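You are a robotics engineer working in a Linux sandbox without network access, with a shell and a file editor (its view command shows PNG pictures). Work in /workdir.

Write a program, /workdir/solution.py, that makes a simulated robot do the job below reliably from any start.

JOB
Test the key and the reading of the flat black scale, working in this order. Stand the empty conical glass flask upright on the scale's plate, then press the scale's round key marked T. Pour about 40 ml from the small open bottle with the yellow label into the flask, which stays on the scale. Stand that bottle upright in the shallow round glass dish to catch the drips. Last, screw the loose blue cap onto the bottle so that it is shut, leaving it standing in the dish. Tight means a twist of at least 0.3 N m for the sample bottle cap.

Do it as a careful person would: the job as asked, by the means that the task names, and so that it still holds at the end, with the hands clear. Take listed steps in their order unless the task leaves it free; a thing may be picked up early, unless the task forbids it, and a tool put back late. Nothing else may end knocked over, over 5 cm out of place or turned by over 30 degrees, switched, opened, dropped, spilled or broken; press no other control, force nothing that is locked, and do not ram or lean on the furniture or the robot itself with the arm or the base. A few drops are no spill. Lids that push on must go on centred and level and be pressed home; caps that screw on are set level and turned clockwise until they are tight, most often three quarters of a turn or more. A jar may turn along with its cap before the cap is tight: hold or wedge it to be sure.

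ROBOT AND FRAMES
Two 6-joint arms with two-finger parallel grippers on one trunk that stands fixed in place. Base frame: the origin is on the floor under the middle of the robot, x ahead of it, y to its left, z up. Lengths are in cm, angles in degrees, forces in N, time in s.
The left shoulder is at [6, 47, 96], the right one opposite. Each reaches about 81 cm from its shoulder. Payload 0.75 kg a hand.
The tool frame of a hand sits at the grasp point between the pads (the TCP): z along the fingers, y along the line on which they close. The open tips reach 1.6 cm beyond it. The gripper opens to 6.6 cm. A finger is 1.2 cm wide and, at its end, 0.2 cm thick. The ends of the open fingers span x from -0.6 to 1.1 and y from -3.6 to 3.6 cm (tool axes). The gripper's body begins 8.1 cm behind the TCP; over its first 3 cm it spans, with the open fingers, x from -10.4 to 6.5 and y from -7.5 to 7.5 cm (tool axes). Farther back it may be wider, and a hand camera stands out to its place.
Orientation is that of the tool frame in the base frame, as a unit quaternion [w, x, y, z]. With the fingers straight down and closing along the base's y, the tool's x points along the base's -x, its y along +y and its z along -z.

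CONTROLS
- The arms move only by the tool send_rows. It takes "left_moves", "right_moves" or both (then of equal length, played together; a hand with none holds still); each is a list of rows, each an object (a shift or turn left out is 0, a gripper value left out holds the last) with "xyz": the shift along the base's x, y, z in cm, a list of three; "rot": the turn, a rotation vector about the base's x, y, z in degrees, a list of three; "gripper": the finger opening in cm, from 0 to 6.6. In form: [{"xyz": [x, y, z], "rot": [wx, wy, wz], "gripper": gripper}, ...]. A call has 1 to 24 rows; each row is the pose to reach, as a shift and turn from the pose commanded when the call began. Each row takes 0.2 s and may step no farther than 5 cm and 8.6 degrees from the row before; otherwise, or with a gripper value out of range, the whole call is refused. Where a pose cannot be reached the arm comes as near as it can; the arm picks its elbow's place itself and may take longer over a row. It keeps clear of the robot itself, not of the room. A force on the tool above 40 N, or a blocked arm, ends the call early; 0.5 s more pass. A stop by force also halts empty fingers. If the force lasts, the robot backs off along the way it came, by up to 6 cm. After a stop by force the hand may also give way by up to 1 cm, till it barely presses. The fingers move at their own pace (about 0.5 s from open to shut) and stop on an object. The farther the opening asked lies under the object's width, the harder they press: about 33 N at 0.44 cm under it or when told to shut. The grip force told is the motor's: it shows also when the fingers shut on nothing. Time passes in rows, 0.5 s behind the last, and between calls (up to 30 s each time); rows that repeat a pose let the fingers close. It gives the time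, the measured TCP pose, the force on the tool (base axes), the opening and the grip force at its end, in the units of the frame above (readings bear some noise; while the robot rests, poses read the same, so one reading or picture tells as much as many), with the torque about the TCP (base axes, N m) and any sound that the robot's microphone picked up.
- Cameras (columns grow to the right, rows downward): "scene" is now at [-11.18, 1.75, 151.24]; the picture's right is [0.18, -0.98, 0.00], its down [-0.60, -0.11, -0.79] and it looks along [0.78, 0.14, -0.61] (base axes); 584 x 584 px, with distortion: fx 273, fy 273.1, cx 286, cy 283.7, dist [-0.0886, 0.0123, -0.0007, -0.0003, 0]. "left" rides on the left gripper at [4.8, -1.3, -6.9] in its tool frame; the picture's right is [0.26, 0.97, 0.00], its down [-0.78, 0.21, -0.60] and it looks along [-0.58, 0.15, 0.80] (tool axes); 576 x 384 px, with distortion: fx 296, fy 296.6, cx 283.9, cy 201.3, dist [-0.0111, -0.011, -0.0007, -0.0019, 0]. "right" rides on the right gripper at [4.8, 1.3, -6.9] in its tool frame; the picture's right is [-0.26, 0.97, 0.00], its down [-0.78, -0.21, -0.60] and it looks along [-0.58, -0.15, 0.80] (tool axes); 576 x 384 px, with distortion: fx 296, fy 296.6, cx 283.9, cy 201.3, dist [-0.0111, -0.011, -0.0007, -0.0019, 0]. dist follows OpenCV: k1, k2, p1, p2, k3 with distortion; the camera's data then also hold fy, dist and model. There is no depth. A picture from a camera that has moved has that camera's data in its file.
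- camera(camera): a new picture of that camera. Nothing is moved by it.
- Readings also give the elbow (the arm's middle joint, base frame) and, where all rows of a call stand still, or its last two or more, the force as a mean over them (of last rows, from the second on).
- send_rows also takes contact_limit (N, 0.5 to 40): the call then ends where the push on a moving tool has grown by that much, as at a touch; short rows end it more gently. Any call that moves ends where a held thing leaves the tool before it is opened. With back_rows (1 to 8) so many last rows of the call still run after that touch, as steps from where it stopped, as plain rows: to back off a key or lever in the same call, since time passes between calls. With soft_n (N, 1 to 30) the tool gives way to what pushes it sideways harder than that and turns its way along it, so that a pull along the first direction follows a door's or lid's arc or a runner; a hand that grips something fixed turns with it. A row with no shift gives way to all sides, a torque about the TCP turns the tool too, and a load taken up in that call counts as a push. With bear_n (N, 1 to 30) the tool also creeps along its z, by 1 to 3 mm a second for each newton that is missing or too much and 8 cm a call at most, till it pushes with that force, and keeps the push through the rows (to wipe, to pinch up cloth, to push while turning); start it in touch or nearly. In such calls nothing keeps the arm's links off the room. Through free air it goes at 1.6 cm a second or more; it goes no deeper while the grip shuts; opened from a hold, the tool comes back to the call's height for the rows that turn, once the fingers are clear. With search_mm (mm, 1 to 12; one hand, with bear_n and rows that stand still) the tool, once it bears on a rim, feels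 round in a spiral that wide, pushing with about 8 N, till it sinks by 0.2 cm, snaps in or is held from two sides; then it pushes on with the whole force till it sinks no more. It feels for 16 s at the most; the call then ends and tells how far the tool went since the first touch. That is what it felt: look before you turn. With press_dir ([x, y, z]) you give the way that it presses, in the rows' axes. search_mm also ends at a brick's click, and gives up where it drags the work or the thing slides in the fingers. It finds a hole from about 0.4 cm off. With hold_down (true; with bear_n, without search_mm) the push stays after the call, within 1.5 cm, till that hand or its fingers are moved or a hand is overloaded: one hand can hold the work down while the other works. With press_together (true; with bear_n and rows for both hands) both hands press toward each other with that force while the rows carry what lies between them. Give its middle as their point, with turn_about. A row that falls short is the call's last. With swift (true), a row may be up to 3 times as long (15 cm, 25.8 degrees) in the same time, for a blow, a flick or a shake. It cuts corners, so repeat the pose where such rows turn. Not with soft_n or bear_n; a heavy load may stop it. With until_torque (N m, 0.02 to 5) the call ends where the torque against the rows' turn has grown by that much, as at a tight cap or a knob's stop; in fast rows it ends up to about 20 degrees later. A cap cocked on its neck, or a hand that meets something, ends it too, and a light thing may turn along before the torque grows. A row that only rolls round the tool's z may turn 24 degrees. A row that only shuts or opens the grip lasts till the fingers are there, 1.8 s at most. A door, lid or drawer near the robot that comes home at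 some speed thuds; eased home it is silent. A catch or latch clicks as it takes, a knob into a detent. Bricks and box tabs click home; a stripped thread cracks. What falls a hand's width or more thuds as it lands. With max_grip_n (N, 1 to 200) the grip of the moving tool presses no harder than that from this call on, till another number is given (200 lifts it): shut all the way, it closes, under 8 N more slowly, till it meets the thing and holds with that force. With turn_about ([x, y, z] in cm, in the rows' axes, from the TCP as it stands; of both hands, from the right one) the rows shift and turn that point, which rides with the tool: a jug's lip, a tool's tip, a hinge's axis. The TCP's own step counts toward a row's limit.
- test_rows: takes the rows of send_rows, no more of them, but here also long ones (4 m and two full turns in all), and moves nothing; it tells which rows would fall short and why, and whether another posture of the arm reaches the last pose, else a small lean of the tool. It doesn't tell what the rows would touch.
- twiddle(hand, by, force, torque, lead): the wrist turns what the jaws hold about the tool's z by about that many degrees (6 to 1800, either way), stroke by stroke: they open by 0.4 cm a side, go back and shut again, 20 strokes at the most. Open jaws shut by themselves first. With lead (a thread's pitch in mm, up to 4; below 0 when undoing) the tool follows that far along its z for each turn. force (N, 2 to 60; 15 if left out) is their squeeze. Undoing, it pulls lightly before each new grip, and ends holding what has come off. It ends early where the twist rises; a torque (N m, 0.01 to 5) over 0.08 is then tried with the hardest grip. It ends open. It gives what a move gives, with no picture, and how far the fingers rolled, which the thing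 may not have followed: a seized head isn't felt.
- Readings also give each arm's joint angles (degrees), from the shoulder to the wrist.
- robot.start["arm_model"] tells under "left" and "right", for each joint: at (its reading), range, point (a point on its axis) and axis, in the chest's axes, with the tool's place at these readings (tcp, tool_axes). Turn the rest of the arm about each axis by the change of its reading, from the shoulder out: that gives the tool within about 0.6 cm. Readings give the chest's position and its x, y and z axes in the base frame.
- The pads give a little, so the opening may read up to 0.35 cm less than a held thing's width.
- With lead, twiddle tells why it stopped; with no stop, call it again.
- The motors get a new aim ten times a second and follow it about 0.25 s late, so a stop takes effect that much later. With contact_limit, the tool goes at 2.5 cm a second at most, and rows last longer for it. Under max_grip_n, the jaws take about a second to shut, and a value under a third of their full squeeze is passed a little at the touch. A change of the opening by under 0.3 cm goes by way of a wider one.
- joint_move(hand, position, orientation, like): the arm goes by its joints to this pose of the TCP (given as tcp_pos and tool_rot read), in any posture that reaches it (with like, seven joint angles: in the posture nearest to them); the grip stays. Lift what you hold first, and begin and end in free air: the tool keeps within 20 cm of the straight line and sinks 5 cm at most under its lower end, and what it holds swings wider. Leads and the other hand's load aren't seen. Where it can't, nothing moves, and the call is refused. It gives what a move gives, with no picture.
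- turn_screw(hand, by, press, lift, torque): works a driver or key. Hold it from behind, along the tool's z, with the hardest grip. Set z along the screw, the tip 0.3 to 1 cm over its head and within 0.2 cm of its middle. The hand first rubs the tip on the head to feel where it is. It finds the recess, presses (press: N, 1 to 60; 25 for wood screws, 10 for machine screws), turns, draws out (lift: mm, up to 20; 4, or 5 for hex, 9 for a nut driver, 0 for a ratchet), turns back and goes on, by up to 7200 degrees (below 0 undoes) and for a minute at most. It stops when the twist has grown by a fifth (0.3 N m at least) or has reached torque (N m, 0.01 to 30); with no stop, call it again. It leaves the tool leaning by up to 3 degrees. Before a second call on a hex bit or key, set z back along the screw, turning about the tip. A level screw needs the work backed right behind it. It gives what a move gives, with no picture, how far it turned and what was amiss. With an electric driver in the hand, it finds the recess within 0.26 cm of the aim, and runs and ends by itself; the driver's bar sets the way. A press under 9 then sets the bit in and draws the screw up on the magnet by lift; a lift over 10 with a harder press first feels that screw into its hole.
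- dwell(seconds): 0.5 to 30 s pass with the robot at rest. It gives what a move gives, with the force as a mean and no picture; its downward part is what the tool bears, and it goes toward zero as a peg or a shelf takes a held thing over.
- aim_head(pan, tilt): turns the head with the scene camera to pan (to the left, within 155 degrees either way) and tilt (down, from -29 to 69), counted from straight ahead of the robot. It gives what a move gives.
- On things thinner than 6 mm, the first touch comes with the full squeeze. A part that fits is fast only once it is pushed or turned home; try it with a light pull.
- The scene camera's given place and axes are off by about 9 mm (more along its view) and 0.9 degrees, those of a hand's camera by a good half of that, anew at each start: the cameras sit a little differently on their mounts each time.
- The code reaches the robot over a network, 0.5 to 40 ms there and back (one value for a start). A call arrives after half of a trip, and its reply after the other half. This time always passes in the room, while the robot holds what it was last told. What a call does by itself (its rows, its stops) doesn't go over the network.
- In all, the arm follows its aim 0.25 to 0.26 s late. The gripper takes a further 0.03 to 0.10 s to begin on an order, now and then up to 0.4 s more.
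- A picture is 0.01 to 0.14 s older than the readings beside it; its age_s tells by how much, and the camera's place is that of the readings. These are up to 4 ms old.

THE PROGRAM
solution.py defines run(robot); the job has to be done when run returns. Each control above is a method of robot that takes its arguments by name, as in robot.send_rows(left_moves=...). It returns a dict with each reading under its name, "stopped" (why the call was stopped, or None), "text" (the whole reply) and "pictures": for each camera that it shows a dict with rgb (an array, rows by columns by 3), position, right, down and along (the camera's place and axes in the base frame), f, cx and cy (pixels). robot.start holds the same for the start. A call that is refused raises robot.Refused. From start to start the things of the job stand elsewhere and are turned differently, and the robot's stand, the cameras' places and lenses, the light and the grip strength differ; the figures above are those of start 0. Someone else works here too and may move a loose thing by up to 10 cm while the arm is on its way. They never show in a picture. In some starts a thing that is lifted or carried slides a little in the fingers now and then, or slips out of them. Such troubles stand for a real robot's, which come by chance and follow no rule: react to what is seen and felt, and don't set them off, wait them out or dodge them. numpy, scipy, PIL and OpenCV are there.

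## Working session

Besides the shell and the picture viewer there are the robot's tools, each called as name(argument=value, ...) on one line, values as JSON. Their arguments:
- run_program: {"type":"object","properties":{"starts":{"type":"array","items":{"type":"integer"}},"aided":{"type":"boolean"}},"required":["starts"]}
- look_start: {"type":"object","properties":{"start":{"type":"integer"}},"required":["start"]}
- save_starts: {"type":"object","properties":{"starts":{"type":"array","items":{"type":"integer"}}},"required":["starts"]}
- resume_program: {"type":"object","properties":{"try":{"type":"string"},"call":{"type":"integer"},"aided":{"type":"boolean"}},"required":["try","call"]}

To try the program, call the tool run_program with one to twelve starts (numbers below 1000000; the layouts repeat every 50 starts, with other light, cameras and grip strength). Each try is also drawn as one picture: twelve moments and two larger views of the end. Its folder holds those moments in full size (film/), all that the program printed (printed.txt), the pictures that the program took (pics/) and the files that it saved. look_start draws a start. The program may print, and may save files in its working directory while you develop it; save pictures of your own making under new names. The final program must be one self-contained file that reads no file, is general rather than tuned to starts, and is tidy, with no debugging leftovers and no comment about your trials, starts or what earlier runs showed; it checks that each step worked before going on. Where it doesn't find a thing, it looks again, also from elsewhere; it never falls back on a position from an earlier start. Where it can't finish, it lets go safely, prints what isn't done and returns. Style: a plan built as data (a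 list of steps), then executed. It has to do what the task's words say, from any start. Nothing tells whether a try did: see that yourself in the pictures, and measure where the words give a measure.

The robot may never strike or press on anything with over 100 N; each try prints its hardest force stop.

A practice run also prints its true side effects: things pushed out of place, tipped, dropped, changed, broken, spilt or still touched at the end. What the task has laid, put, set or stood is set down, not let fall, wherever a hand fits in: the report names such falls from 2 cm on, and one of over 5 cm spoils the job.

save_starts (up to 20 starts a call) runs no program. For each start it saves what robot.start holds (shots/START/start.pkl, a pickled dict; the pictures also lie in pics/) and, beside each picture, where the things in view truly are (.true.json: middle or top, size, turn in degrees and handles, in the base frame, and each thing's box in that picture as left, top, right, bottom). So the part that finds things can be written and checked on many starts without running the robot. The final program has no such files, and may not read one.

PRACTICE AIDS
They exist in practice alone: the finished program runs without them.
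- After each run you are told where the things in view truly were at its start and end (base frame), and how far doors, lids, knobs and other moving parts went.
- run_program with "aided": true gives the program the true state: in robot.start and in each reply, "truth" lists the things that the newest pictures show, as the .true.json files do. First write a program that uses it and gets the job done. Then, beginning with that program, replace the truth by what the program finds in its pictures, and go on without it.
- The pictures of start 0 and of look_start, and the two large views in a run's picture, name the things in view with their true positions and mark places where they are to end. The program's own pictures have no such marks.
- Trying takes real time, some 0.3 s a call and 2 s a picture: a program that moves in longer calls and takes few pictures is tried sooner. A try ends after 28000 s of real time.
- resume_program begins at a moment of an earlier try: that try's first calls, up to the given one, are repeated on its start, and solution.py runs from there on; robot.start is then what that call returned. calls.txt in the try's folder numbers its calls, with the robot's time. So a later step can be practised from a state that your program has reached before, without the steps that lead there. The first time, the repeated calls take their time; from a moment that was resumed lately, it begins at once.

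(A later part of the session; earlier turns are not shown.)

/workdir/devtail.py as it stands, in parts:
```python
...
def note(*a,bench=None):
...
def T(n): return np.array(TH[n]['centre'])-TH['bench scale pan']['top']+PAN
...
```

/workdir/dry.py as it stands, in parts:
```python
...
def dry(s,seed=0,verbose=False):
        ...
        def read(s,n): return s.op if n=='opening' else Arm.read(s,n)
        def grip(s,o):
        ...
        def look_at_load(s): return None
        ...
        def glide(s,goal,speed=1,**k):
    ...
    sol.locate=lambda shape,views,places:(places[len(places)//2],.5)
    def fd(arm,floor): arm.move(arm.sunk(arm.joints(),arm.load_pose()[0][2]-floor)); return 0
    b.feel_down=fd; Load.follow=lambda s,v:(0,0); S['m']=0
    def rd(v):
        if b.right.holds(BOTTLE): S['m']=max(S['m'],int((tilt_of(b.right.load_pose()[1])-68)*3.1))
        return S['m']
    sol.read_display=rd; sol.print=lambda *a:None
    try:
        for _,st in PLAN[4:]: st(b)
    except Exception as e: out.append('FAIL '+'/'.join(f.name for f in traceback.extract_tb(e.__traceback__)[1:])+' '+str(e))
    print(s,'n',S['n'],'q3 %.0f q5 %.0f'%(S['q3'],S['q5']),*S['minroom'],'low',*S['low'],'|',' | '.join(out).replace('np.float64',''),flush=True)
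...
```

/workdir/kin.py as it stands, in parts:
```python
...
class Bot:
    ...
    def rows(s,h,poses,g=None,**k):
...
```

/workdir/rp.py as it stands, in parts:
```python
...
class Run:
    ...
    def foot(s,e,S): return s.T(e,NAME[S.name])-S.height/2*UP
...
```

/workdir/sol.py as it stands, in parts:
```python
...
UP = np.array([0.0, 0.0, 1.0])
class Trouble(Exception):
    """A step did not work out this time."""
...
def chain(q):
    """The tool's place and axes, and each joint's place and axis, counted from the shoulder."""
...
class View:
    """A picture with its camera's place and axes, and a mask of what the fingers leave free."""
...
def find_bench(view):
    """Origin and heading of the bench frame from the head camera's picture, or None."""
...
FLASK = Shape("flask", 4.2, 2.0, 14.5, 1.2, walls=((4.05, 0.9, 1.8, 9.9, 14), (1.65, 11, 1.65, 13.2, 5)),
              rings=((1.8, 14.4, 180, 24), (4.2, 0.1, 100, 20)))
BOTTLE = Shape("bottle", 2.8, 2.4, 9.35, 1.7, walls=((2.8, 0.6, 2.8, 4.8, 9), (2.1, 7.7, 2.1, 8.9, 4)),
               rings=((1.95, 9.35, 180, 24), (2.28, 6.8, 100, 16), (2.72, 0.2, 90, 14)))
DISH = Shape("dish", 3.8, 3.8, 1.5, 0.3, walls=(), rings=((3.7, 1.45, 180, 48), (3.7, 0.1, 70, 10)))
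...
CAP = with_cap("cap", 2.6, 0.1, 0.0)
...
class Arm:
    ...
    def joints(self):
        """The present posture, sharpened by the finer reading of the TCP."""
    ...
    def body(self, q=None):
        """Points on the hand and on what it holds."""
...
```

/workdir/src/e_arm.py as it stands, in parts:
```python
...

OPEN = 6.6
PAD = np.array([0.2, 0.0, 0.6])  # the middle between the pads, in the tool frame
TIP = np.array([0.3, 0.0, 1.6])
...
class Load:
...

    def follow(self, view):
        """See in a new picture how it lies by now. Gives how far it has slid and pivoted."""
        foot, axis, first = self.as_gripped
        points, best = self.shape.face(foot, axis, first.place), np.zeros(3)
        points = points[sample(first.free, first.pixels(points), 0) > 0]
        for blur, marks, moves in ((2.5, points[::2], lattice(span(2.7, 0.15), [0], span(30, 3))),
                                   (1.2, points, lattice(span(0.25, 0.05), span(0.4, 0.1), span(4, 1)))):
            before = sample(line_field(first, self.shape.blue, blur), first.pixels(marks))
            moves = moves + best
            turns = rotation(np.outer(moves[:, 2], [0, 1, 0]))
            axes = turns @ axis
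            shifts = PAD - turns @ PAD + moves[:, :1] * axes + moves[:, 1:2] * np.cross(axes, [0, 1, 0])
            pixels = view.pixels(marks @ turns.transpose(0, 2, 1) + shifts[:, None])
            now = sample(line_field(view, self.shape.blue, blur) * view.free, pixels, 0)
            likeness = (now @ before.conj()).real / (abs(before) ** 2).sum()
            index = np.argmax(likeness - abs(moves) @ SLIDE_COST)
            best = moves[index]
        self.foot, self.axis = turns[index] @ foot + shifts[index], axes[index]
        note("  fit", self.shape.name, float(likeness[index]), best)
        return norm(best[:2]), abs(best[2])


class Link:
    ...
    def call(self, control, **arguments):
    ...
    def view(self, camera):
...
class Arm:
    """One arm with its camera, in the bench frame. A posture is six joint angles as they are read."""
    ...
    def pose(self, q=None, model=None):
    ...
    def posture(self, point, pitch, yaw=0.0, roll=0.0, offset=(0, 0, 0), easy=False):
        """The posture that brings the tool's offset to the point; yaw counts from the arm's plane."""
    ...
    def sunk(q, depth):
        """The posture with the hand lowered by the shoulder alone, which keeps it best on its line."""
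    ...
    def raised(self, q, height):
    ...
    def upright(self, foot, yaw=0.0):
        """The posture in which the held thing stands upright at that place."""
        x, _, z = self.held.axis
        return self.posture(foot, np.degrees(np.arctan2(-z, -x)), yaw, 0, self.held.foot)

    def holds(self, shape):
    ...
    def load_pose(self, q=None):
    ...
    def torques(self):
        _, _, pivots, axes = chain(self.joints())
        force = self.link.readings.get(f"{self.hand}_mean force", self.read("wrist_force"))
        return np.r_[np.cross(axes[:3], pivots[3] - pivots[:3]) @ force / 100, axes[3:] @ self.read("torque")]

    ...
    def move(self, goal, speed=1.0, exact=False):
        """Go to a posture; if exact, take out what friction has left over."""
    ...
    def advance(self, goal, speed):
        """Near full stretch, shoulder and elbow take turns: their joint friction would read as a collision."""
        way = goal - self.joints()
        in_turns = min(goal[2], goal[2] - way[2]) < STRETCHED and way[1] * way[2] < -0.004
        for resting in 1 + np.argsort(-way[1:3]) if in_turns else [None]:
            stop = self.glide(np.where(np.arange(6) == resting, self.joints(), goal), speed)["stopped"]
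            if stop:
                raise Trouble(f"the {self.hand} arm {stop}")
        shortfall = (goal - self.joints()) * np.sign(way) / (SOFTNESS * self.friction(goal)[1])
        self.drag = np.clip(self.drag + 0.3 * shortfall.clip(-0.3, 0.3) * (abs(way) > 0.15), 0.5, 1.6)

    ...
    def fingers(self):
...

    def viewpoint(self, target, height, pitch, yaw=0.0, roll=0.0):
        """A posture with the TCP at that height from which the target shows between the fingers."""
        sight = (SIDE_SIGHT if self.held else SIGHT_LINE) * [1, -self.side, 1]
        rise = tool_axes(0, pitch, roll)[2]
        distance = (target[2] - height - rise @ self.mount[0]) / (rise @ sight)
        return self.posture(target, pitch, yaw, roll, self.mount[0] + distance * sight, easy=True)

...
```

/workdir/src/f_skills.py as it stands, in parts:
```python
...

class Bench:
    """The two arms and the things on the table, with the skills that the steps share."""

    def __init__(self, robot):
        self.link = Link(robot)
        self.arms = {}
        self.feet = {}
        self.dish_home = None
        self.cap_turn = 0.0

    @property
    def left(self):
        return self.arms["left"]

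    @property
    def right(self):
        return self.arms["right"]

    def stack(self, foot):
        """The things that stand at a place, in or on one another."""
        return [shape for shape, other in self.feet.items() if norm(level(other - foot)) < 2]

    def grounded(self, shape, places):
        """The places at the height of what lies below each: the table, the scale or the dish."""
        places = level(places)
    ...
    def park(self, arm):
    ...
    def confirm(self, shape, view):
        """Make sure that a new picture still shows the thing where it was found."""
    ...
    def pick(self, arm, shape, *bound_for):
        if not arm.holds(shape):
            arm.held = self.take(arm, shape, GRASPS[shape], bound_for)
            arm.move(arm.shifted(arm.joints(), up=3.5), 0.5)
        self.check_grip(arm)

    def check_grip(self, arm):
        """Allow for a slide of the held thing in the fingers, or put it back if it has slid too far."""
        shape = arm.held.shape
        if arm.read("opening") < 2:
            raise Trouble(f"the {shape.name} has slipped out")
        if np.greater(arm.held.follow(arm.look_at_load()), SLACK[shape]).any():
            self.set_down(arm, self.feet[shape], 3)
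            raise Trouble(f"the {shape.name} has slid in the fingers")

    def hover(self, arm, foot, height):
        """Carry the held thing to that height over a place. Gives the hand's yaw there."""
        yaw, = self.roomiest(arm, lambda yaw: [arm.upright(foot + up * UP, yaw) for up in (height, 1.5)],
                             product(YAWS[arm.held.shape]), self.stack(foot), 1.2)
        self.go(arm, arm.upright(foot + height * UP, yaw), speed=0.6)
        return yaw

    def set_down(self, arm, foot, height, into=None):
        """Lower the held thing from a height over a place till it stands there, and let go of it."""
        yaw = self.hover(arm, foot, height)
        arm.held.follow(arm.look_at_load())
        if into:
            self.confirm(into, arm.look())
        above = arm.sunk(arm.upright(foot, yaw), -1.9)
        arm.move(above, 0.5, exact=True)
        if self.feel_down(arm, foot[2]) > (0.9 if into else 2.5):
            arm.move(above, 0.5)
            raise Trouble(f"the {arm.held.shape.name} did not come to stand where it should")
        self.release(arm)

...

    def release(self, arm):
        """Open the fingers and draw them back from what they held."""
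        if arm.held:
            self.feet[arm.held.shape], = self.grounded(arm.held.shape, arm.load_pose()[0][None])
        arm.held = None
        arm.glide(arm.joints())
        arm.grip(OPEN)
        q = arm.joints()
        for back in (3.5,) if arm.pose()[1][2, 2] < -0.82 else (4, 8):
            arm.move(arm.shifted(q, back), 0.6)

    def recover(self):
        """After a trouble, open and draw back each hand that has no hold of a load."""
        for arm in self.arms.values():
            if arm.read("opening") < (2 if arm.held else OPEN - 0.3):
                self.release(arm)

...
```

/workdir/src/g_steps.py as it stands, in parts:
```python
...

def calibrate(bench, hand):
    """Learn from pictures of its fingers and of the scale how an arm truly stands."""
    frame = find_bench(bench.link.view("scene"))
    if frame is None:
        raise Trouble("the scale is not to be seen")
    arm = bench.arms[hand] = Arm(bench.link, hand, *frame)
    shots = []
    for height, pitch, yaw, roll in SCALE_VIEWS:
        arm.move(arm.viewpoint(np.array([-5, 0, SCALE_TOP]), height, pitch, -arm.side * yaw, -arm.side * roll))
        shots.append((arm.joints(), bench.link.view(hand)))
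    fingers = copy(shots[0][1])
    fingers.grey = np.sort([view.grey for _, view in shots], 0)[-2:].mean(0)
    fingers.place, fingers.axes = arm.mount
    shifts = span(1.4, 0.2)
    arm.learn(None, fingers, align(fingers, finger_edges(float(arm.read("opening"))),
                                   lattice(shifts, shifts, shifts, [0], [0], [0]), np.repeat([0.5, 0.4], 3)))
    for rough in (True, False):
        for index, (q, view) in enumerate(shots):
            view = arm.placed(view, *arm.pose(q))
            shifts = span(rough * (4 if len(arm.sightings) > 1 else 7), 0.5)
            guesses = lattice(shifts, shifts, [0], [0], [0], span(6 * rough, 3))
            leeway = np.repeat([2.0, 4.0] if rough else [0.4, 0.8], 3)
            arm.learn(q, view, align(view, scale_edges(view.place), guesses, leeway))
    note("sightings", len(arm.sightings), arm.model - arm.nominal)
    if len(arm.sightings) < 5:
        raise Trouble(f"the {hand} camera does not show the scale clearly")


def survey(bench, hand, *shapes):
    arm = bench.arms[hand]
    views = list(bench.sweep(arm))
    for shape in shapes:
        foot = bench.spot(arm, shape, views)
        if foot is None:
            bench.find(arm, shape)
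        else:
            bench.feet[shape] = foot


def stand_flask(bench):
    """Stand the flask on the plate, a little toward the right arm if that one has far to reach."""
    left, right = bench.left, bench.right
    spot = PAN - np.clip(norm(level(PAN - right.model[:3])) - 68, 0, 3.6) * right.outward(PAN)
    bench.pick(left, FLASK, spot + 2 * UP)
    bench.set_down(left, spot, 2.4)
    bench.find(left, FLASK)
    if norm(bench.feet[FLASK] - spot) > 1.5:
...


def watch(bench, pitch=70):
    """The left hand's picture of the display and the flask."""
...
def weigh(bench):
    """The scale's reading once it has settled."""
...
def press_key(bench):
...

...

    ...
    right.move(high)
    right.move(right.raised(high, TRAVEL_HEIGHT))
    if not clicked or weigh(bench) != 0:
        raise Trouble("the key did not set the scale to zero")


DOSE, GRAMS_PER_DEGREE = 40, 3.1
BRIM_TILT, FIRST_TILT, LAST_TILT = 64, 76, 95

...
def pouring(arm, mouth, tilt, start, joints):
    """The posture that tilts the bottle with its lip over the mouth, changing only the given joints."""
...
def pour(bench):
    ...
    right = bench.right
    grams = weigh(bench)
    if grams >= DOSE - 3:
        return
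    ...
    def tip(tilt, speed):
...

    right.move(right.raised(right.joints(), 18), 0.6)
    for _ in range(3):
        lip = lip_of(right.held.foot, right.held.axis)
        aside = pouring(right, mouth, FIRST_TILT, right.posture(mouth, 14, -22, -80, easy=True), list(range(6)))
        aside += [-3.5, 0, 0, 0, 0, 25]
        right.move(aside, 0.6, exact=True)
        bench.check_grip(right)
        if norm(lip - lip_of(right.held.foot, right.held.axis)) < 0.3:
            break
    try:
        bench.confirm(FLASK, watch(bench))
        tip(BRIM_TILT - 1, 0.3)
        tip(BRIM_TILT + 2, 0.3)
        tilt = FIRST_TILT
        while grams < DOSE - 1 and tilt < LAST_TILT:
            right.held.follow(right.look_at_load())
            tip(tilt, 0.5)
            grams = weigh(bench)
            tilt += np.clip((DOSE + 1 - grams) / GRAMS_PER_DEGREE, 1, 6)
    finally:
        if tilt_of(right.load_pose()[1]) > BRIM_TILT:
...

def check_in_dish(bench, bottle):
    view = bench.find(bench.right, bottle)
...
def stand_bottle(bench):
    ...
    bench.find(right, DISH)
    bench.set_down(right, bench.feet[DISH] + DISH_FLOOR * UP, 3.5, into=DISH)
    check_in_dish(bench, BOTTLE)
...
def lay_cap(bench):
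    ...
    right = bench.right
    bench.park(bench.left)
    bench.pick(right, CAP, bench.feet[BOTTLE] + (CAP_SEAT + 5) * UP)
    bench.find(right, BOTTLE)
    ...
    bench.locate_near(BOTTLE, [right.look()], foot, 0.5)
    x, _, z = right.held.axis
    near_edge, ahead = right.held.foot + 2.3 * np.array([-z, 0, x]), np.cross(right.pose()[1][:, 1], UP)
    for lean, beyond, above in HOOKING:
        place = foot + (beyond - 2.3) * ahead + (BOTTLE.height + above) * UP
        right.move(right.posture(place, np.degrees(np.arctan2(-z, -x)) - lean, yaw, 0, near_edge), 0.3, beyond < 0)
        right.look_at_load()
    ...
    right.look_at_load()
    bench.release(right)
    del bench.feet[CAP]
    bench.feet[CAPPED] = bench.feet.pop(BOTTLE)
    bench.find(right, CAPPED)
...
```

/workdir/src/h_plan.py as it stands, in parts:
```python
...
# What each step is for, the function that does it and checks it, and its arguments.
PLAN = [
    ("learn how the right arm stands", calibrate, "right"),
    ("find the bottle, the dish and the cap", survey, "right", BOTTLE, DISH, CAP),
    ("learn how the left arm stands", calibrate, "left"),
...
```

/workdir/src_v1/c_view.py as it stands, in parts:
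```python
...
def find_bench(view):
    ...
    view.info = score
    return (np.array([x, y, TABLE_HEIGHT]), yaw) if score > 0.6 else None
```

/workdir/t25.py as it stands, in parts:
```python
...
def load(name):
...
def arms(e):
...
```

View /workdir/v/m.png

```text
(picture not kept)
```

```bash
cd /workdir && python3 - <<'E'
from t25 import *
L=load('032_start37')
for i in range(186,198):
    e=L[i]; s=e['state']
    if e['name']!='send_rows': continue
    A=arms(e); rows=e['args'].get('right_moves'); d=cdist(A['left'].body(),A['right'].body())
    print(i+1,e['tag'][-12:],len(rows),np.round(rows[-1]['xyz'],1),s['right_tcp_pos'],s['right_joint angles'][1:4:2],s['right_wrist_force'],s['right_torque'],'L',s['left_tcp_pos'],s['left_wrist_force'],'d %.1f'%d.min())
print(s['left_elbow'],s['right_elbow'],A['left'].joints(),chain(A['left'].joints())[2][3]+A['left'].shoulder,chain(arms(L[190])['right'].joints())[2][3]+A['right'].shoulder)
E
```

```text
191 d/look_at/go 6 [-2.1 -2.   9.4] [70.26, -7.83, 113.34] [48.5, 38.6] [-3.6, -2.5, 2.3] [0.07, 0.1, -0.26] L [42.39, 13.05, 111.21] [-1.0, -0.4, 0.4] d 14.0
193 d/look_at/go 5 [-0.3 -0.6 -0.4] [70.72, -7.93, 109.17] [50.3, 39.3] [21.2, 17.2, -7.6] [-0.03, -0.09, 0.3] L [42.39, 13.06, 111.21] [-0.6, -0.3, -0.1] d 15.9
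194 d/look_at/go 6 [ 0.5  0.9 -9.3] [70.49, -7.78, 103.79] [51.9, 42.9] [3.9, 2.4, 2.5] [0.12, 0.0, 0.29] L [42.4, 13.07, 111.21] [-1.1, -0.4, -0.1] d 18.2
195 d/look_at/go 11 [-4.2 -3.2 18.4] [67.41, -9.99, 118.6] [39.0, 42.9] [14.5, 10.4, -4.6] [-0.05, -0.14, 0.27] L [42.41, 13.07, 111.21] [-0.5, -0.1, 0.0] d 14.3
196 d/look_at/go 7 [  1.1   0.9 -10.6] [67.41, -9.91, 111.78] [39.3, 50.5] [2.3, 1.3, 3.9] [0.05, -0.09, 0.27] L [42.41, 13.08, 111.21] [-0.5, 0.0, 0.2] d 14.5
197 d/look_at/go 6 [-2.9 -1.3  7.8] [65.39, -10.6, 116.18] [34.0, 50.6] [18.1, 13.9, -1.1] [0.03, -0.21, 0.27] L [42.41, 13.08, 111.21] [-0.8, -0.9, -0.4] d 14.7
198 d/look_at/go 6 [ 0.3  0.2 -8.6] [64.87, -10.88, 110.19] [33.9, 57.5] [5.7, 4.8, 0.4] [0.05, -0.19, 0.23] L [42.42, 13.09, 111.21] [-0.2, 0.0, 0.1] d 14.9
[15.49, 38.3, 123.7] [22.99, -33.5, 117.59] [-42.51  13.81  64.6   -1.1   79.69  -0.7 ] [ 37.18  18.41 129.74] [ 50.97 -13.   112.91]
```

```bash
cd /workdir && python3 - <<'E'
def sub(p,*pairs):
    s=open(p).read()
    for a,b in pairs:
        if isinstance(a,tuple):
            i=s.index(a[0]); j=s.index(a[1],i); s=s[:i]+b+s[j:]
        else:
            assert s.count(a)==1,(p,a,s.count(a)); s=s.replace(a,b)
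    open(p,'w').write(s)
import inspect
open('ed.py','w').write('''def sub(p,*pairs):
    s=open(p).read()
    for a,b in pairs:
        if isinstance(a,tuple):
            i=s.index(a[0]); j=s.index(a[1],i); s=s[:i]+b+s[j:]
        else:
            assert s.count(a)==1,(p,a,s.count(a)); s=s.replace(a,b)
    open(p,'w').write(s)
''')
sub('src/e_arm.py',
('''        force = self.link.readings.get(f"{self.hand}_mean force", self.read("wrist_force"))
''','''        at_rest = f"{self.hand}_mean force" in self.link.readings and not self.link.readings["stopped"]
        force = self.read("mean force" if at_rest else "wrist_force")
'''),
('''        for resting in 1 + np.argsort''','''        speed = min(speed, 0.55) if in_turns else speed
        for resting in 1 + np.argsort'''),
('''    def follow(self, view):
''','''    @property
    def pitch(self):
        """The hand's pitch at which the thing is upright."""
        return np.degrees(np.arctan2(-self.axis[2], -self.axis[0]))

    def follow(self, view):
'''),
('''        x, _, z = self.held.axis
        return self.posture(foot, np.degrees(np.arctan2(-z, -x)), yaw, 0, self.held.foot)
''','''        return self.posture(foot, self.held.pitch, yaw, 0, self.held.foot)
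'''),
('''    def viewpoint(''','''    def follow_load(self):
        """Allow for a slide of the held thing in the fingers. Gives whether the grip is still a good one."""
        held = self.held
        if self.read("opening") < EMPTY:
            raise Trouble(f"the {held.shape.name} has slipped out")
        if held.shape is FLASK:  # it hangs by its neck and is carried high enough for any slide
            return True
        if held.shape is BOTTLE and self.read("opening") < 4.7:  # the fingers have closed on its neck
            held.foot = PAD - (BOTTLE.height - 0.6) * held.axis
            return False
        slide, pivot = held.follow(self.look_at_load())
        return slide < (0.6 if held.shape is CAP else 0.9) and pivot < 10

    def viewpoint('''),
('OPEN = 6.6\n','OPEN, EMPTY = 6.6, 2.0  # the widest opening, and the one under which the fingers hold nothing\n'))
sub('src/f_skills.py',
(('SLACK = ','\n\nclass Bench'),'''LIFTS = {FLASK: 4.7, BOTTLE: 3.5, CAP: 3.5}
'''),
('up=3.5), 0.5)','up=LIFTS[shape]), 0.5)'),
(('    def check_grip','    def hover'),'''    def check_grip(self, arm):
        """Put the held thing back where it stood if it has slid too far in the fingers."""
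        shape = arm.held.shape
        if not arm.follow_load():
            self.set_down(arm, self.feet[shape], 3)
            raise Trouble(f"the {shape.name} has slid in the fingers")

'''),
(('    def set_down','    def release'),'''    def set_down(self, arm, foot, height, leeway=3.0):
        """Lower the held thing from a height over a place, and let go if it stands within the leeway."""
        yaw = self.hover(arm, foot, height)
        arm.follow_load()
        above = arm.sunk(arm.upright(foot, yaw), -height)
        arm.move(above, 0.5, exact=True)
        if self.feel_down(arm, foot[2]) > leeway:
            arm.move(above, 0.5)
            raise Trouble(f"the {arm.held.shape.name} did not come to stand where it should")
        self.release(arm)

    @staticmethod
    def feel_down(arm, floor):
        """Lower the held thing gently till it stays behind. Gives how far it then is above the floor."""
        start = arm.joints()
        height = gap = asked = arm.load_pose()[0][2] - floor
        gaps = []
        while gap - asked < 0.8:
            asked = min(asked, gap) - 0.45
            if asked < -3:
                raise Trouble(f"the {arm.held.shape.name} has met nothing to stand on")
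            arm.glide(arm.sunk(start, height - asked))
            gap = arm.load_pose()[0][2] - floor
            gaps.append((gap, gap - asked))
        note("down", *np.array(gaps).T.round(1))
        return gap

'''),
('(2 if arm.held else OPEN - 0.3)','(EMPTY if arm.held else OPEN - 0.3)'))
sub('src/g_steps.py',
(('def calibrate','    shots = []'),'''def find_scale(bench):
    for pan in (None, 0, 15, -15):
        if pan is not None:
            bench.link.call("aim_head", pan=pan, tilt=45)
        frame = find_bench(bench.link.view("scene"))
        if frame:
            bench.arms = {hand: Arm(bench.link, hand, *frame) for hand in ("right", "left")}
            return
    raise Trouble("the scale is not to be seen")


def calibrate(bench, hand):
    """Learn from pictures of its fingers and of the scale how an arm truly stands."""
    arm = bench.arms[hand]
    arm.model, arm.sightings = arm.nominal, {}
'''),
('''            bench.feet[shape] = foot


def stand_flask''','''            bench.feet[shape] = foot
    bench.park(arm)


def stand_flask'''),
('spot + 2 * UP)\n    bench.set_down(left, spot, 2.4)','spot + 2.7 * UP)\n    bench.set_down(left, spot, 2.7)'),
('''TRAVEL_HEIGHT))
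    if not clicked''','''TRAVEL_HEIGHT))
    right.grip(OPEN)
    if not clicked'''),
(('    right.move(right.raised(right.joints(), 18), 0.6)','    grams = weigh(bench)\n    print'),'''    right.move(right.raised(right.joints(), 18), 0.6)
    bench.check_grip(right)
    aside = pouring(right, mouth, FIRST_TILT, right.posture(mouth, 14, -22, -80, easy=True), list(range(6)))
    way_back = [aside + [-3.5, 0, 0, 0, 0, 25]]
    right.move(way_back[0], 0.6, exact=True)
    bench.check_grip(right)
    bench.confirm(FLASK, watch(bench))
    try:
        tip(BRIM_TILT - 3, 0.3)
        way_back.insert(0, right.joints())
        tip(BRIM_TILT, 0.3)
        tilt = FIRST_TILT
        while grams < DOSE - 1 and tilt < LAST_TILT and right.follow_load():
            tip(tilt, 0.5)
            grams = weigh(bench)
            tilt += np.clip((DOSE + 1 - grams) / GRAMS_PER_DEGREE, 1, 6)
    finally:
        for q in way_back:
            right.move(q, 0.8)
'''),
('= 64, 76, 95','= 66, 76, 95'),
('3.5, into=DISH)','2.7, leeway=0.7)'),
('''    x, _, z = right.held.axis
    near_edge, ahead = right.held.foot + 2.3 * np.array([-z, 0, x]), np.cross(right.pose()[1][:, 1], UP)
''','''    near_edge = right.held.foot + 2.3 * np.cross(right.held.axis, [0, 1, 0])
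    ahead = np.cross(right.pose()[1][:, 1], UP)
'''),
('np.degrees(np.arctan2(-z, -x)) - lean','right.held.pitch - lean'))
sub('src/h_plan.py',('PLAN = [\n','PLAN = [\n    ("find the scale", find_scale),\n'))
E
sed -i 's/PLAN\[4:\]/PLAN[5:]/' dry.py; ./build.sh devtail.py; python3 dry.py 37,12,7,33,27,21 1 | cut -c1-200; python3 - <<'E'
from t25 import *
o=[]
for s in range(40):
    v=View(pickle.load(open(f'shots/{s}/start.pkl','rb'))['pictures']['scene']); find_bench(v); o.append(v.info)
print(np.sort(o)[:6])
E
grep -h " tip \| read " runs/032_start{3,37}/notes.txt | sed 's/\[.*\]//' | cut -d' ' -f3- | tr '\n' ' ' | tr -s ' ' | sed 's/tip/\ntip/g'
```

```text
33 n 153 q3 52 q5 17 0.7 tighten turn_cap [ 47.  22.  72.  -2.  87. 119.] low 0.8 tighten | room right [ 65 -45] 0.8 | TILT['pour', 'move', 'advance'] | TILT['pour', 'move', 'advance'] | TILT['pour', 
7 n 151 q3 53 q5 17 0.7 tighten turn_cap [ 54.  19.  75.   1.  83. 127.] low 0.8 tighten | TILT['pour', 'move', 'advance'] | TILT['pour', 'move', 'advance'] | TILT['pour', 'move', 'advance'] | TILT['p
21 n 171 q3 52 q5 17 0.6 tighten release [ -79.   52.   52.  104.   24. -111.] low 0.8 tighten | TILT['pour', 'move', 'advance'] | TILT['pour', 'move', 'advance'] | TILT['pour', 'move', 'advance'] | T
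27 n 193 q3 53 q5 17 -0.3 tighten release [ -64.   45.   58.  120.   28. -129.] low 0.8 tighten | TILT['pour', 'move', 'advance'] | TILT['pour', 'move', 'advance'] | TILT['pour', 'move', 'advance'] | 
12 n 187 q3 54 q5 10 -0.3 tighten release [ -66.   44.   59.  119.   26. -131.] low 0.8 tighten | TILT['pour', 'move', 'advance'] | TILT['pour', 'move', 'advance'] | TILT['pour', 'move', 'advance'] | 
37 n 214 q3 39 q5 10 -0.2 tighten release [ -51.   53.   48. -104.   22.  112.] low 0.8 tighten | TILT['pour', 'move', 'advance'] | TILT['pour', 'move', 'advance'] | TILT['pour', 'move', 'advance'] | 
[0.87 0.88 0.88 0.88 0.88 0.88]
 read 0 read 0 read 0 read 0 read 0 read 0 
tip 63 tilt 62.8 true 63 along -0.18 side -0.26 up 2.14 
tip 66 tilt 65.7 true 66 along -0.16 side -0.23 up 1.79 
tip 76 tilt 76.3 true 77 along -0.43 side -0.11 up 1.46 read 20 read 27 read 27 
tip 80.52 tilt 80.2 true 80 along -0.23 side -0.10 up 1.22 read 34 read 38 read 39 read 40 read 41 read 42 read 43 read 40 read 39 read 39 
tip 64 tilt 64.0 true 64 along -0.13 side -0.16 up 1.84 read 39 read 39 read 0 read 0 read 0 read 0 read 0 read 0 
tip 63 tilt 63.0 true 63 along -1.21 side 0.12 up 2.43 
tip 66 tilt 65.9 true 66 along -0.87 side -0.13 up 1.97 
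tip 76 tilt 76.4 true 77 along -0.68 side -0.14 up 1.65 read 20 read 27 read 29 read 25 read 26 read 26 
tip 80.84 tilt 81.2 true 81 along -0.97 side -0.07 up 1.53 read 38 read 42 read 39 read 39 
tip 64 tilt 64.2 true 64 along -0.89 side -0.06 up 1.92 read 39 read 39 
```

```bash
cd /workdir && python3 - <<'E'
from ed import sub
sub('src/c_view.py',('score > 0.6','score > 0.75'))
sub('src/g_steps.py',('    bench.release(right)\n    bench.release(left)\n','    for arm in (right, left):\n        bench.release(arm)\n        bench.park(arm)\n'),
('    bench.park(bench.left)\n    check_in_dish','    check_in_dish'))
sub('dry.py',('>64.5','>64.5 and tag[0]!="pour"'))
E
./build.sh devtail.py; python3 dry.py 0:40 2 | grep -v "^[0-9]* n [0-9]* q3 .. q5 1[5-9] 0.7 tighten turn_cap" | cut -c1-120;  python3 dry.py 0:40 3 | grep "FAIL\|TILT" | cut -c1-220
```

```text
15 n 193 q3 54 q5 10 0.7 tighten turn_cap [ 37.  27.  63.  -3.  92. 106.] low 0.8 tighten | spot [-3.  5.  0.] | room ri
30 n 101 q3 57 q5 17 1.2 stand_bottle find [  45.   15.   98. -123.   17.   73.] low 3.8 pour | spot [-1.  5.  0.] | roo
16 n 181 q3 54 q5 14 0.7 tighten turn_cap [ 37.  18.  75.  -2.  82. 107.] low 0.8 tighten | spot [-5.  9.  0.] | room ri
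19 n 180 q3 55 q5 11 0.7 tighten turn_cap [ 39.  12.  84.  -0.  86. 113.] low 0.8 tighten | spot [-7. 14.  0.] | room ri
29 n 175 q3 55 q5 17 0.1 tighten release [ -73.   44.   55.  118.   23. -130.] low 0.8 tighten | spot [-2.  5.  0.] | ro
```

run_program(starts=[0,19,33,37], aided=true)

```text
start 0: the program ran to its end; ended at 588 s after 359 calls; force stops 0; side effects: none; picture: runs/033_start0/film.png
truly, at the start (base frame, cm): conical flask middle [46.0, 25.6, 97.2], turned 119.0 degrees; bench scale pan top [55.8, 5.0, 91.8], turned -90.0 degrees; sample bottle middle [49.7, -22.8, 94.7], turned 91.0 degrees; glass dish middle [38.6, -15.2, 90.7], turned -75.0 degrees; hood light switch middle [55.9, 50.0, 130.0], turned to 14.0 degrees (shut -14.0, open 14.0); fan switch middle [55.9, 50.0, 137.0], turned to 14.0 degrees (shut -14.0, open 14.0)
truly, at the end (base frame, cm): conical flask middle [53.3, 2.5, 99.0], turned 104.0 degrees; bench scale pan top [55.8, 5.0, 91.8], turned -90.0 degrees; bench scale tare button middle [45.4, -0.5, 91.9], slid to -0.0 (shut 0.0, open 0.2); sample bottle middle [39.0, -15.2, 95.1], turned 106.0 degrees; glass dish middle [38.7, -15.2, 90.7], turned -75.0 degrees; sample bottle cap middle [39.0, -15.2, 98.9], turned -99.0 degrees; hood light switch middle [55.9, 50.0, 130.0], turned to 14.0 degrees (shut -14.0, open 14.0); fan switch middle [55.9, 50.0, 137.0], turned to 14.0 degrees (shut -14.0, open 14.0); waste bottle cap middle [76.5, 26.5, 106.4], turned -90.0 degrees; memory module middle [72.9, -37.8, 91.9], turned -116.0 degrees; bench scale middle [54.0, 5.0, 90.9], turned -90.0 degrees; memory module middle [73.5, -39.0, 91.9], turned -116.0 degrees; memory module middle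 [73.8, -40.9, 93.3], turned -116.0 degrees; waste bottle middle [76.5, 26.5, 98.6], turned -90.0 degrees; memory module middle [71.2, -9.5, 90.5], turned -85.0 degrees; wash bottle middle [77.6, 37.5, 100.5], turned -30.0 degrees
truly, parts that move: hood light switch turns from -14 (shut) to 14 (open) degrees: 14 at the start, 14 to 14 on the way, 14 at the end; fan switch turns from -14 (shut) to 14 (open) degrees: 14 at the start, 14 to 14 on the way, 14 at the end; bench scale tare button slides from 0 (shut) to 2 (open) mm: -0 at the start, -0 to 2 on the way, -0 at the end; right waste cupboard door turns from 0 (shut) to 108 (open) degrees: 0 at the start, 0 to 0 on the way, 0 at the end; stirrer speed dial turns from 0 (shut) to 270 (open) degrees: 0 at the start, 0 to 0 on the way, 0 at the end
Could not pour about 40 ml into the flask: the bottle has slid in the fingers.
The scale shows 42 g.
The cap is tight after 353 degrees; the wrist reads 0.59 N m.
The flask stands on the scale, which shows 42 g.
The job is done.

start 19: the program ran to its end; ended at 582 s after 347 calls; force stops 0; side effects: none; picture: runs/033_start19/film.png
truly, at the start (base frame, cm): conical flask middle [48.5, 25.0, 97.2], turned 143.0 degrees; bench scale pan top [55.8, -5.0, 91.8], turned -90.0 degrees; bench scale tare button middle [45.4, -10.5, 91.9], slid to -0.0 (shut 0.0, open 0.2); sample bottle middle [58.8, -20.1, 94.7], turned -162.0 degrees; glass dish middle [45.5, -34.8, 90.7], turned -78.0 degrees; hood light switch middle [55.9, 40.0, 130.0], turned to 14.0 degrees (shut -14.0, open 14.0); fan switch middle [55.9, 40.0, 137.0], turned to 14.0 degrees (shut -14.0, open 14.0); sample bottle cap middle [37.5, -10.0, 91.2], turned -90.0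 degrees
truly, at the end (base frame, cm): conical flask middle [56.3, -5.2, 99.0], turned 127.0 degrees; bench scale pan top [55.8, -5.0, 91.8], turned -90.0 degrees; bench scale tare button middle [45.4, -10.5, 91.9], slid to -0.0 (shut 0.0, open 0.2); sample bottle middle [46.2, -34.7, 95.1], turned -174.0 degrees; glass dish middle [46.3, -34.7, 90.7], turned -77.0 degrees; sample bottle cap middle [46.2, -34.7, 98.9], turned -106.0 degrees; hood light switch middle [55.9, 40.0, 130.0], turned to 14.0 degrees (shut -14.0, open 14.0); fan switch middle [55.9, 40.0, 137.0], turned to 14.0 degrees (shut -14.0, open 14.0); waste bottle cap middle [76.5, 16.5, 106.4], turned -90.0 degrees; memory module middle [72.9, -47.8, 91.9], turned -116.0 degrees; bench scale middle [54.0, -5.0, 90.9], turned -90.0 degrees; memory module middle [73.5, -49.0, 91.9], turned -116.0 degrees; waste bottle middle [76.5, 16.5, 98.6], turned -90.0 degrees; memory module middle [73.8, -50.9, 93.3], turned -116.0 degrees; wash bottle middle [77.6, 27.5, 100.5], turned -30.0 degrees; memory module middle [71.2, -19.5, 90.5], turned -85.0 degrees
truly, parts that move: bench scale tare button slides from 0 (shut) to 2 (open) mm: -0 at the start, -0 to 1.6 on the way, -0 at the end; hood light switch turns from -14 (shut) to 14 (open) degrees: 14 at the start, 14 to 14 on the way, 14 at the end; fan switch turns from -14 (shut) to 14 (open) degrees: 14 at the start, 14 to 14 on the way, 14 at the end; stirrer speed dial turns from 0 (shut) to 270 (open) degrees: 0 at the start, 0 to 0 on the way, 0 at the end; right waste cupboard door turns from 0 (shut) to 108 (open) degrees: 0 at the start, 0 to 0 on the way, 0 at the end
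The scale shows 41 g.
The cap is tight after 354 degrees; the wrist reads 0.55 N m.
The flask stands on the scale, which shows 41 g.
The job is done.

start 33: the program ran to its end; ended at 286 s after 163 calls; force stops 0; side effects: none; picture: runs/033_start33/film.png
truly, at the start (base frame, cm): conical flask middle [48.5, 29.2, 97.2], turned 63.0 degrees; bench scale pan top [45.8, 10.0, 91.8], turned -90.0 degrees; bench scale tare button middle [35.4, 4.5, 91.9], slid to -0.0 (shut 0.0, open 0.2); sample bottle middle [34.7, -3.8, 94.7], turned -74.0 degrees; glass dish middle [37.9, -13.7, 90.7], turned 21.0 degrees; hood light switch middle [45.9, 55.0, 130.0], turned to 14.0 degrees (shut -14.0, open 14.0); fan switch middle [45.9, 55.0, 137.0], turned to 14.0 degrees (shut -14.0, open 14.0); waste bottle cap middle [66.5, 31.5, 106.4], turned -90.0 degrees; memory module middle [63.8, -35.9, 93.3], turned -116.0 degrees; flow cell middle [66.8, -47.8, 94.3], turned -112.0 degrees; laptop memory module middle [58.6, -65.7, 90.5], turned 72.0 degrees; thin PTFE tubing middle [68.2, -52.7, 97.2]; memory module middle [60.1, -64.0, 90.2], turned -99.0 degrees; memory module middle [62.9, -32.8, 91.9], turned -116.0 degrees; white vent plug middle [70.8, -40.2, 103.4], turned -90.0 degrees; memory module middle [63.5, -34.0, 91.9], turned -116.0 degrees
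truly, at the end (base frame, cm): conical flask middle [44.9, 9.0, 99.0], turned 41.0 degrees; bench scale pan top [45.8, 10.0, 91.8], turned -90.0 degrees; bench scale tare button middle [35.4, 4.5, 91.9], slid to -0.0 (shut 0.0, open 0.2); sample bottle middle [34.8, -3.7, 94.7], turned -74.0 degrees; glass dish middle [37.9, -13.7, 90.7], turned 21.0 degrees; hood light switch middle [45.9, 55.0, 130.0], turned to 14.0 degrees (shut -14.0, open 14.0); fan switch middle [45.9, 55.0, 137.0], turned to 14.0 degrees (shut -14.0, open 14.0); sample bottle cap middle [27.5, 5.0, 91.2], turned -90.0 degrees; waste bottle cap middle [66.5, 31.5, 106.4], turned -90.0 degrees; memory module middle [62.9, -32.8, 91.9], turned -116.0 degrees; bench scale middle [44.0, 10.0, 90.9], turned -90.0 degrees; waste bottle middle [66.5, 31.5, 98.6], turned -90.0 degrees; memory module middle [63.5, -34.0, 91.9], turned -116.0 degrees; memory module middle [63.8, -35.9, 93.3], turned -116.0 degrees; wash bottle middle [67.6, 42.5, 100.5], turned -30.0 degrees; memory module middle [61.2, -4.5, 90.5], turned -85.0 degrees
truly, parts that move: bench scale tare button slides from 0 (shut) to 2 (open) mm: -0 at the start, -0 to -0 on the way, -0 at the end; hood light switch turns from -14 (shut) to 14 (open) degrees: 14 at the start, 14 to 14 on the way, 14 at the end; fan switch turns from -14 (shut) to 14 (open) degrees: 14 at the start, 14 to 14 on the way, 14 at the end; stirrer speed dial turns from 0 (shut) to 270 (open) degrees: 0 at the start, 0 to 0 on the way, 0 at the end
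Could not press the key marked T: the key did not set the scale to zero.
Could not press the key marked T: the key did not set the scale to zero.
Could not press the key marked T: the key did not set the scale to zero.
Could not press the key marked T: the key did not set the scale to zero.
Not done: press the key marked T; pour about 40 ml into the flask; stand the bottle in the dish; set the cap on the bottle; bring the dish within reach of both hands; screw the cap tight; push the dish back to its place; look the work over; move the hands clear.

start 37: the program ran to its end; ended at 527 s after 329 calls; force stops 0; side effects: none; picture: runs/033_start37/film.png
truly, at the start (base frame, cm): conical flask middle [62.3, 24.2, 97.2], turned -123.0 degrees; bench scale pan top [65.8, 5.0, 91.8], turned -90.0 degrees; sample bottle middle [67.9, -17.8, 94.7], turned -14.0 degrees; glass dish middle [52.1, -19.6, 90.7], turned -24.0 degrees; hood light switch middle [65.9, 50.0, 130.0], turned to 14.0 degrees (shut -14.0, open 14.0); fan switch middle [65.9, 50.0, 137.0], turned to 14.0 degrees (shut -14.0, open 14.0)
truly, at the end (base frame, cm): conical flask middle [63.2, 2.8, 99.0], turned -135.0 degrees; bench scale tare button middle [55.4, -0.5, 91.9], slid to -0.0 (shut 0.0, open 0.2); sample bottle middle [47.9, -17.0, 95.1], turned -36.0 degrees; glass dish middle [47.6, -17.4, 90.7], turned -15.0 degrees; sample bottle cap middle [47.9, -17.0, 99.3], turned -101.0 degrees; hood light switch middle [65.9, 50.0, 130.0], turned to 14.0 degrees (shut -14.0, open 14.0); fan switch middle [65.9, 50.0, 137.0], turned to 14.0 degrees (shut -14.0, open 14.0); waste bottle cap middle [86.5, 26.5, 106.4], turned -90.0 degrees; memory module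 middle [82.9, -37.8, 91.9], turned -116.0 degrees; bench scale middle [64.0, 5.0, 90.9], turned -90.0 degrees; waste bottle middle [86.5, 26.5, 98.6], turned -90.0 degrees; memory module middle [83.5, -39.0, 91.9], turned -116.0 degrees; wash bottle middle [87.6, 37.5, 100.5], turned -30.0 degrees; memory module middle [83.8, -40.9, 93.3], turned -116.0 degrees; slotted board rack middle [84.4, -39.7, 91.5], turned -116.0 degrees; memory module middle [84.9, -41.3, 92.0], turned -116.0 degrees
truly, parts that move: hood light switch turns from -14 (shut) to 14 (open) degrees: 14 at the start, 14 to 14 on the way, 14 at the end; fan switch turns from -14 (shut) to 14 (open) degrees: 14 at the start, 14 to 14 on the way, 14 at the end; bench scale tare button slides from 0 (shut) to 2 (open) mm: -0 at the start, -0 to 1 on the way, -0 at the end; stirrer speed dial turns from 0 (shut) to 270 (open) degrees: 0 at the start, 0 to 0 on the way, 0 at the end; right waste cupboard door turns from 0 (shut) to 108 (open) degrees: 0 at the start, 0 to 0 on the way, 0 at the end
The scale shows 40 g.
Could not screw the cap tight: the capped bottle is no longer where it was seen.
Could not screw the cap tight: the capped bottle is no longer where it was seen.
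Could not screw the cap tight: the right hand has no room or no reach there.
Could not screw the cap tight: the capped bottle is no longer where it was seen.
Not done: screw the cap tight; push the dish back to its place; look the work over; move the hands clear.
```

```bash
cd /workdir && ls && wc -l src/*.py && cat build.sh
```

```text
build.sh
dev.py
devtail.py
dry.py
e1.py
e10.py
e11.py
e12.py
e13.py
e14.py
e15.py
e16.py
e17.py
e2.py
e3.py
e4.py
e5.py
e6.py
e7.py
e8.py
e9.py
ed.py
errfit.py
g1.py
g2.py
kin.py
kin2.py
lag.py
lay.py
m.py
mont.py
pics
pose_fit.py
res.py
rp.py
runs
sh.py
shots
slips.py
sol.py
solution.py
src
src_v1
start0
state.py
t1.py
t10.py
t11.py
t12.py
t13.py
t14.py
t15.py
t16.py
t17.py
t18.py
t19.py
t2.py
t20.py
t21.py
t22.py
t23.py
t24.py
t25.py
t26.py
t27.py
t28.py
t29.py
t3.py
t30.py
t4.py
t5.py
t6.py
t7.py
t8.py
t9.py
tab.py
v
   18 src/a_head.py
  112 src/b_geom.py
  166 src/c_view.py
   36 src/c_view_display.py
  115 src/d_things.py
  312 src/e_arm.py
  237 src/f_skills.py
  312 src/g_steps.py
   50 src/h_plan.py
 1358 total
#!/bin/sh
cd /workdir; cat src/[a-z]_*.py "$@" > solution.py; cat src/[a-z]_*.py > sol.py
```

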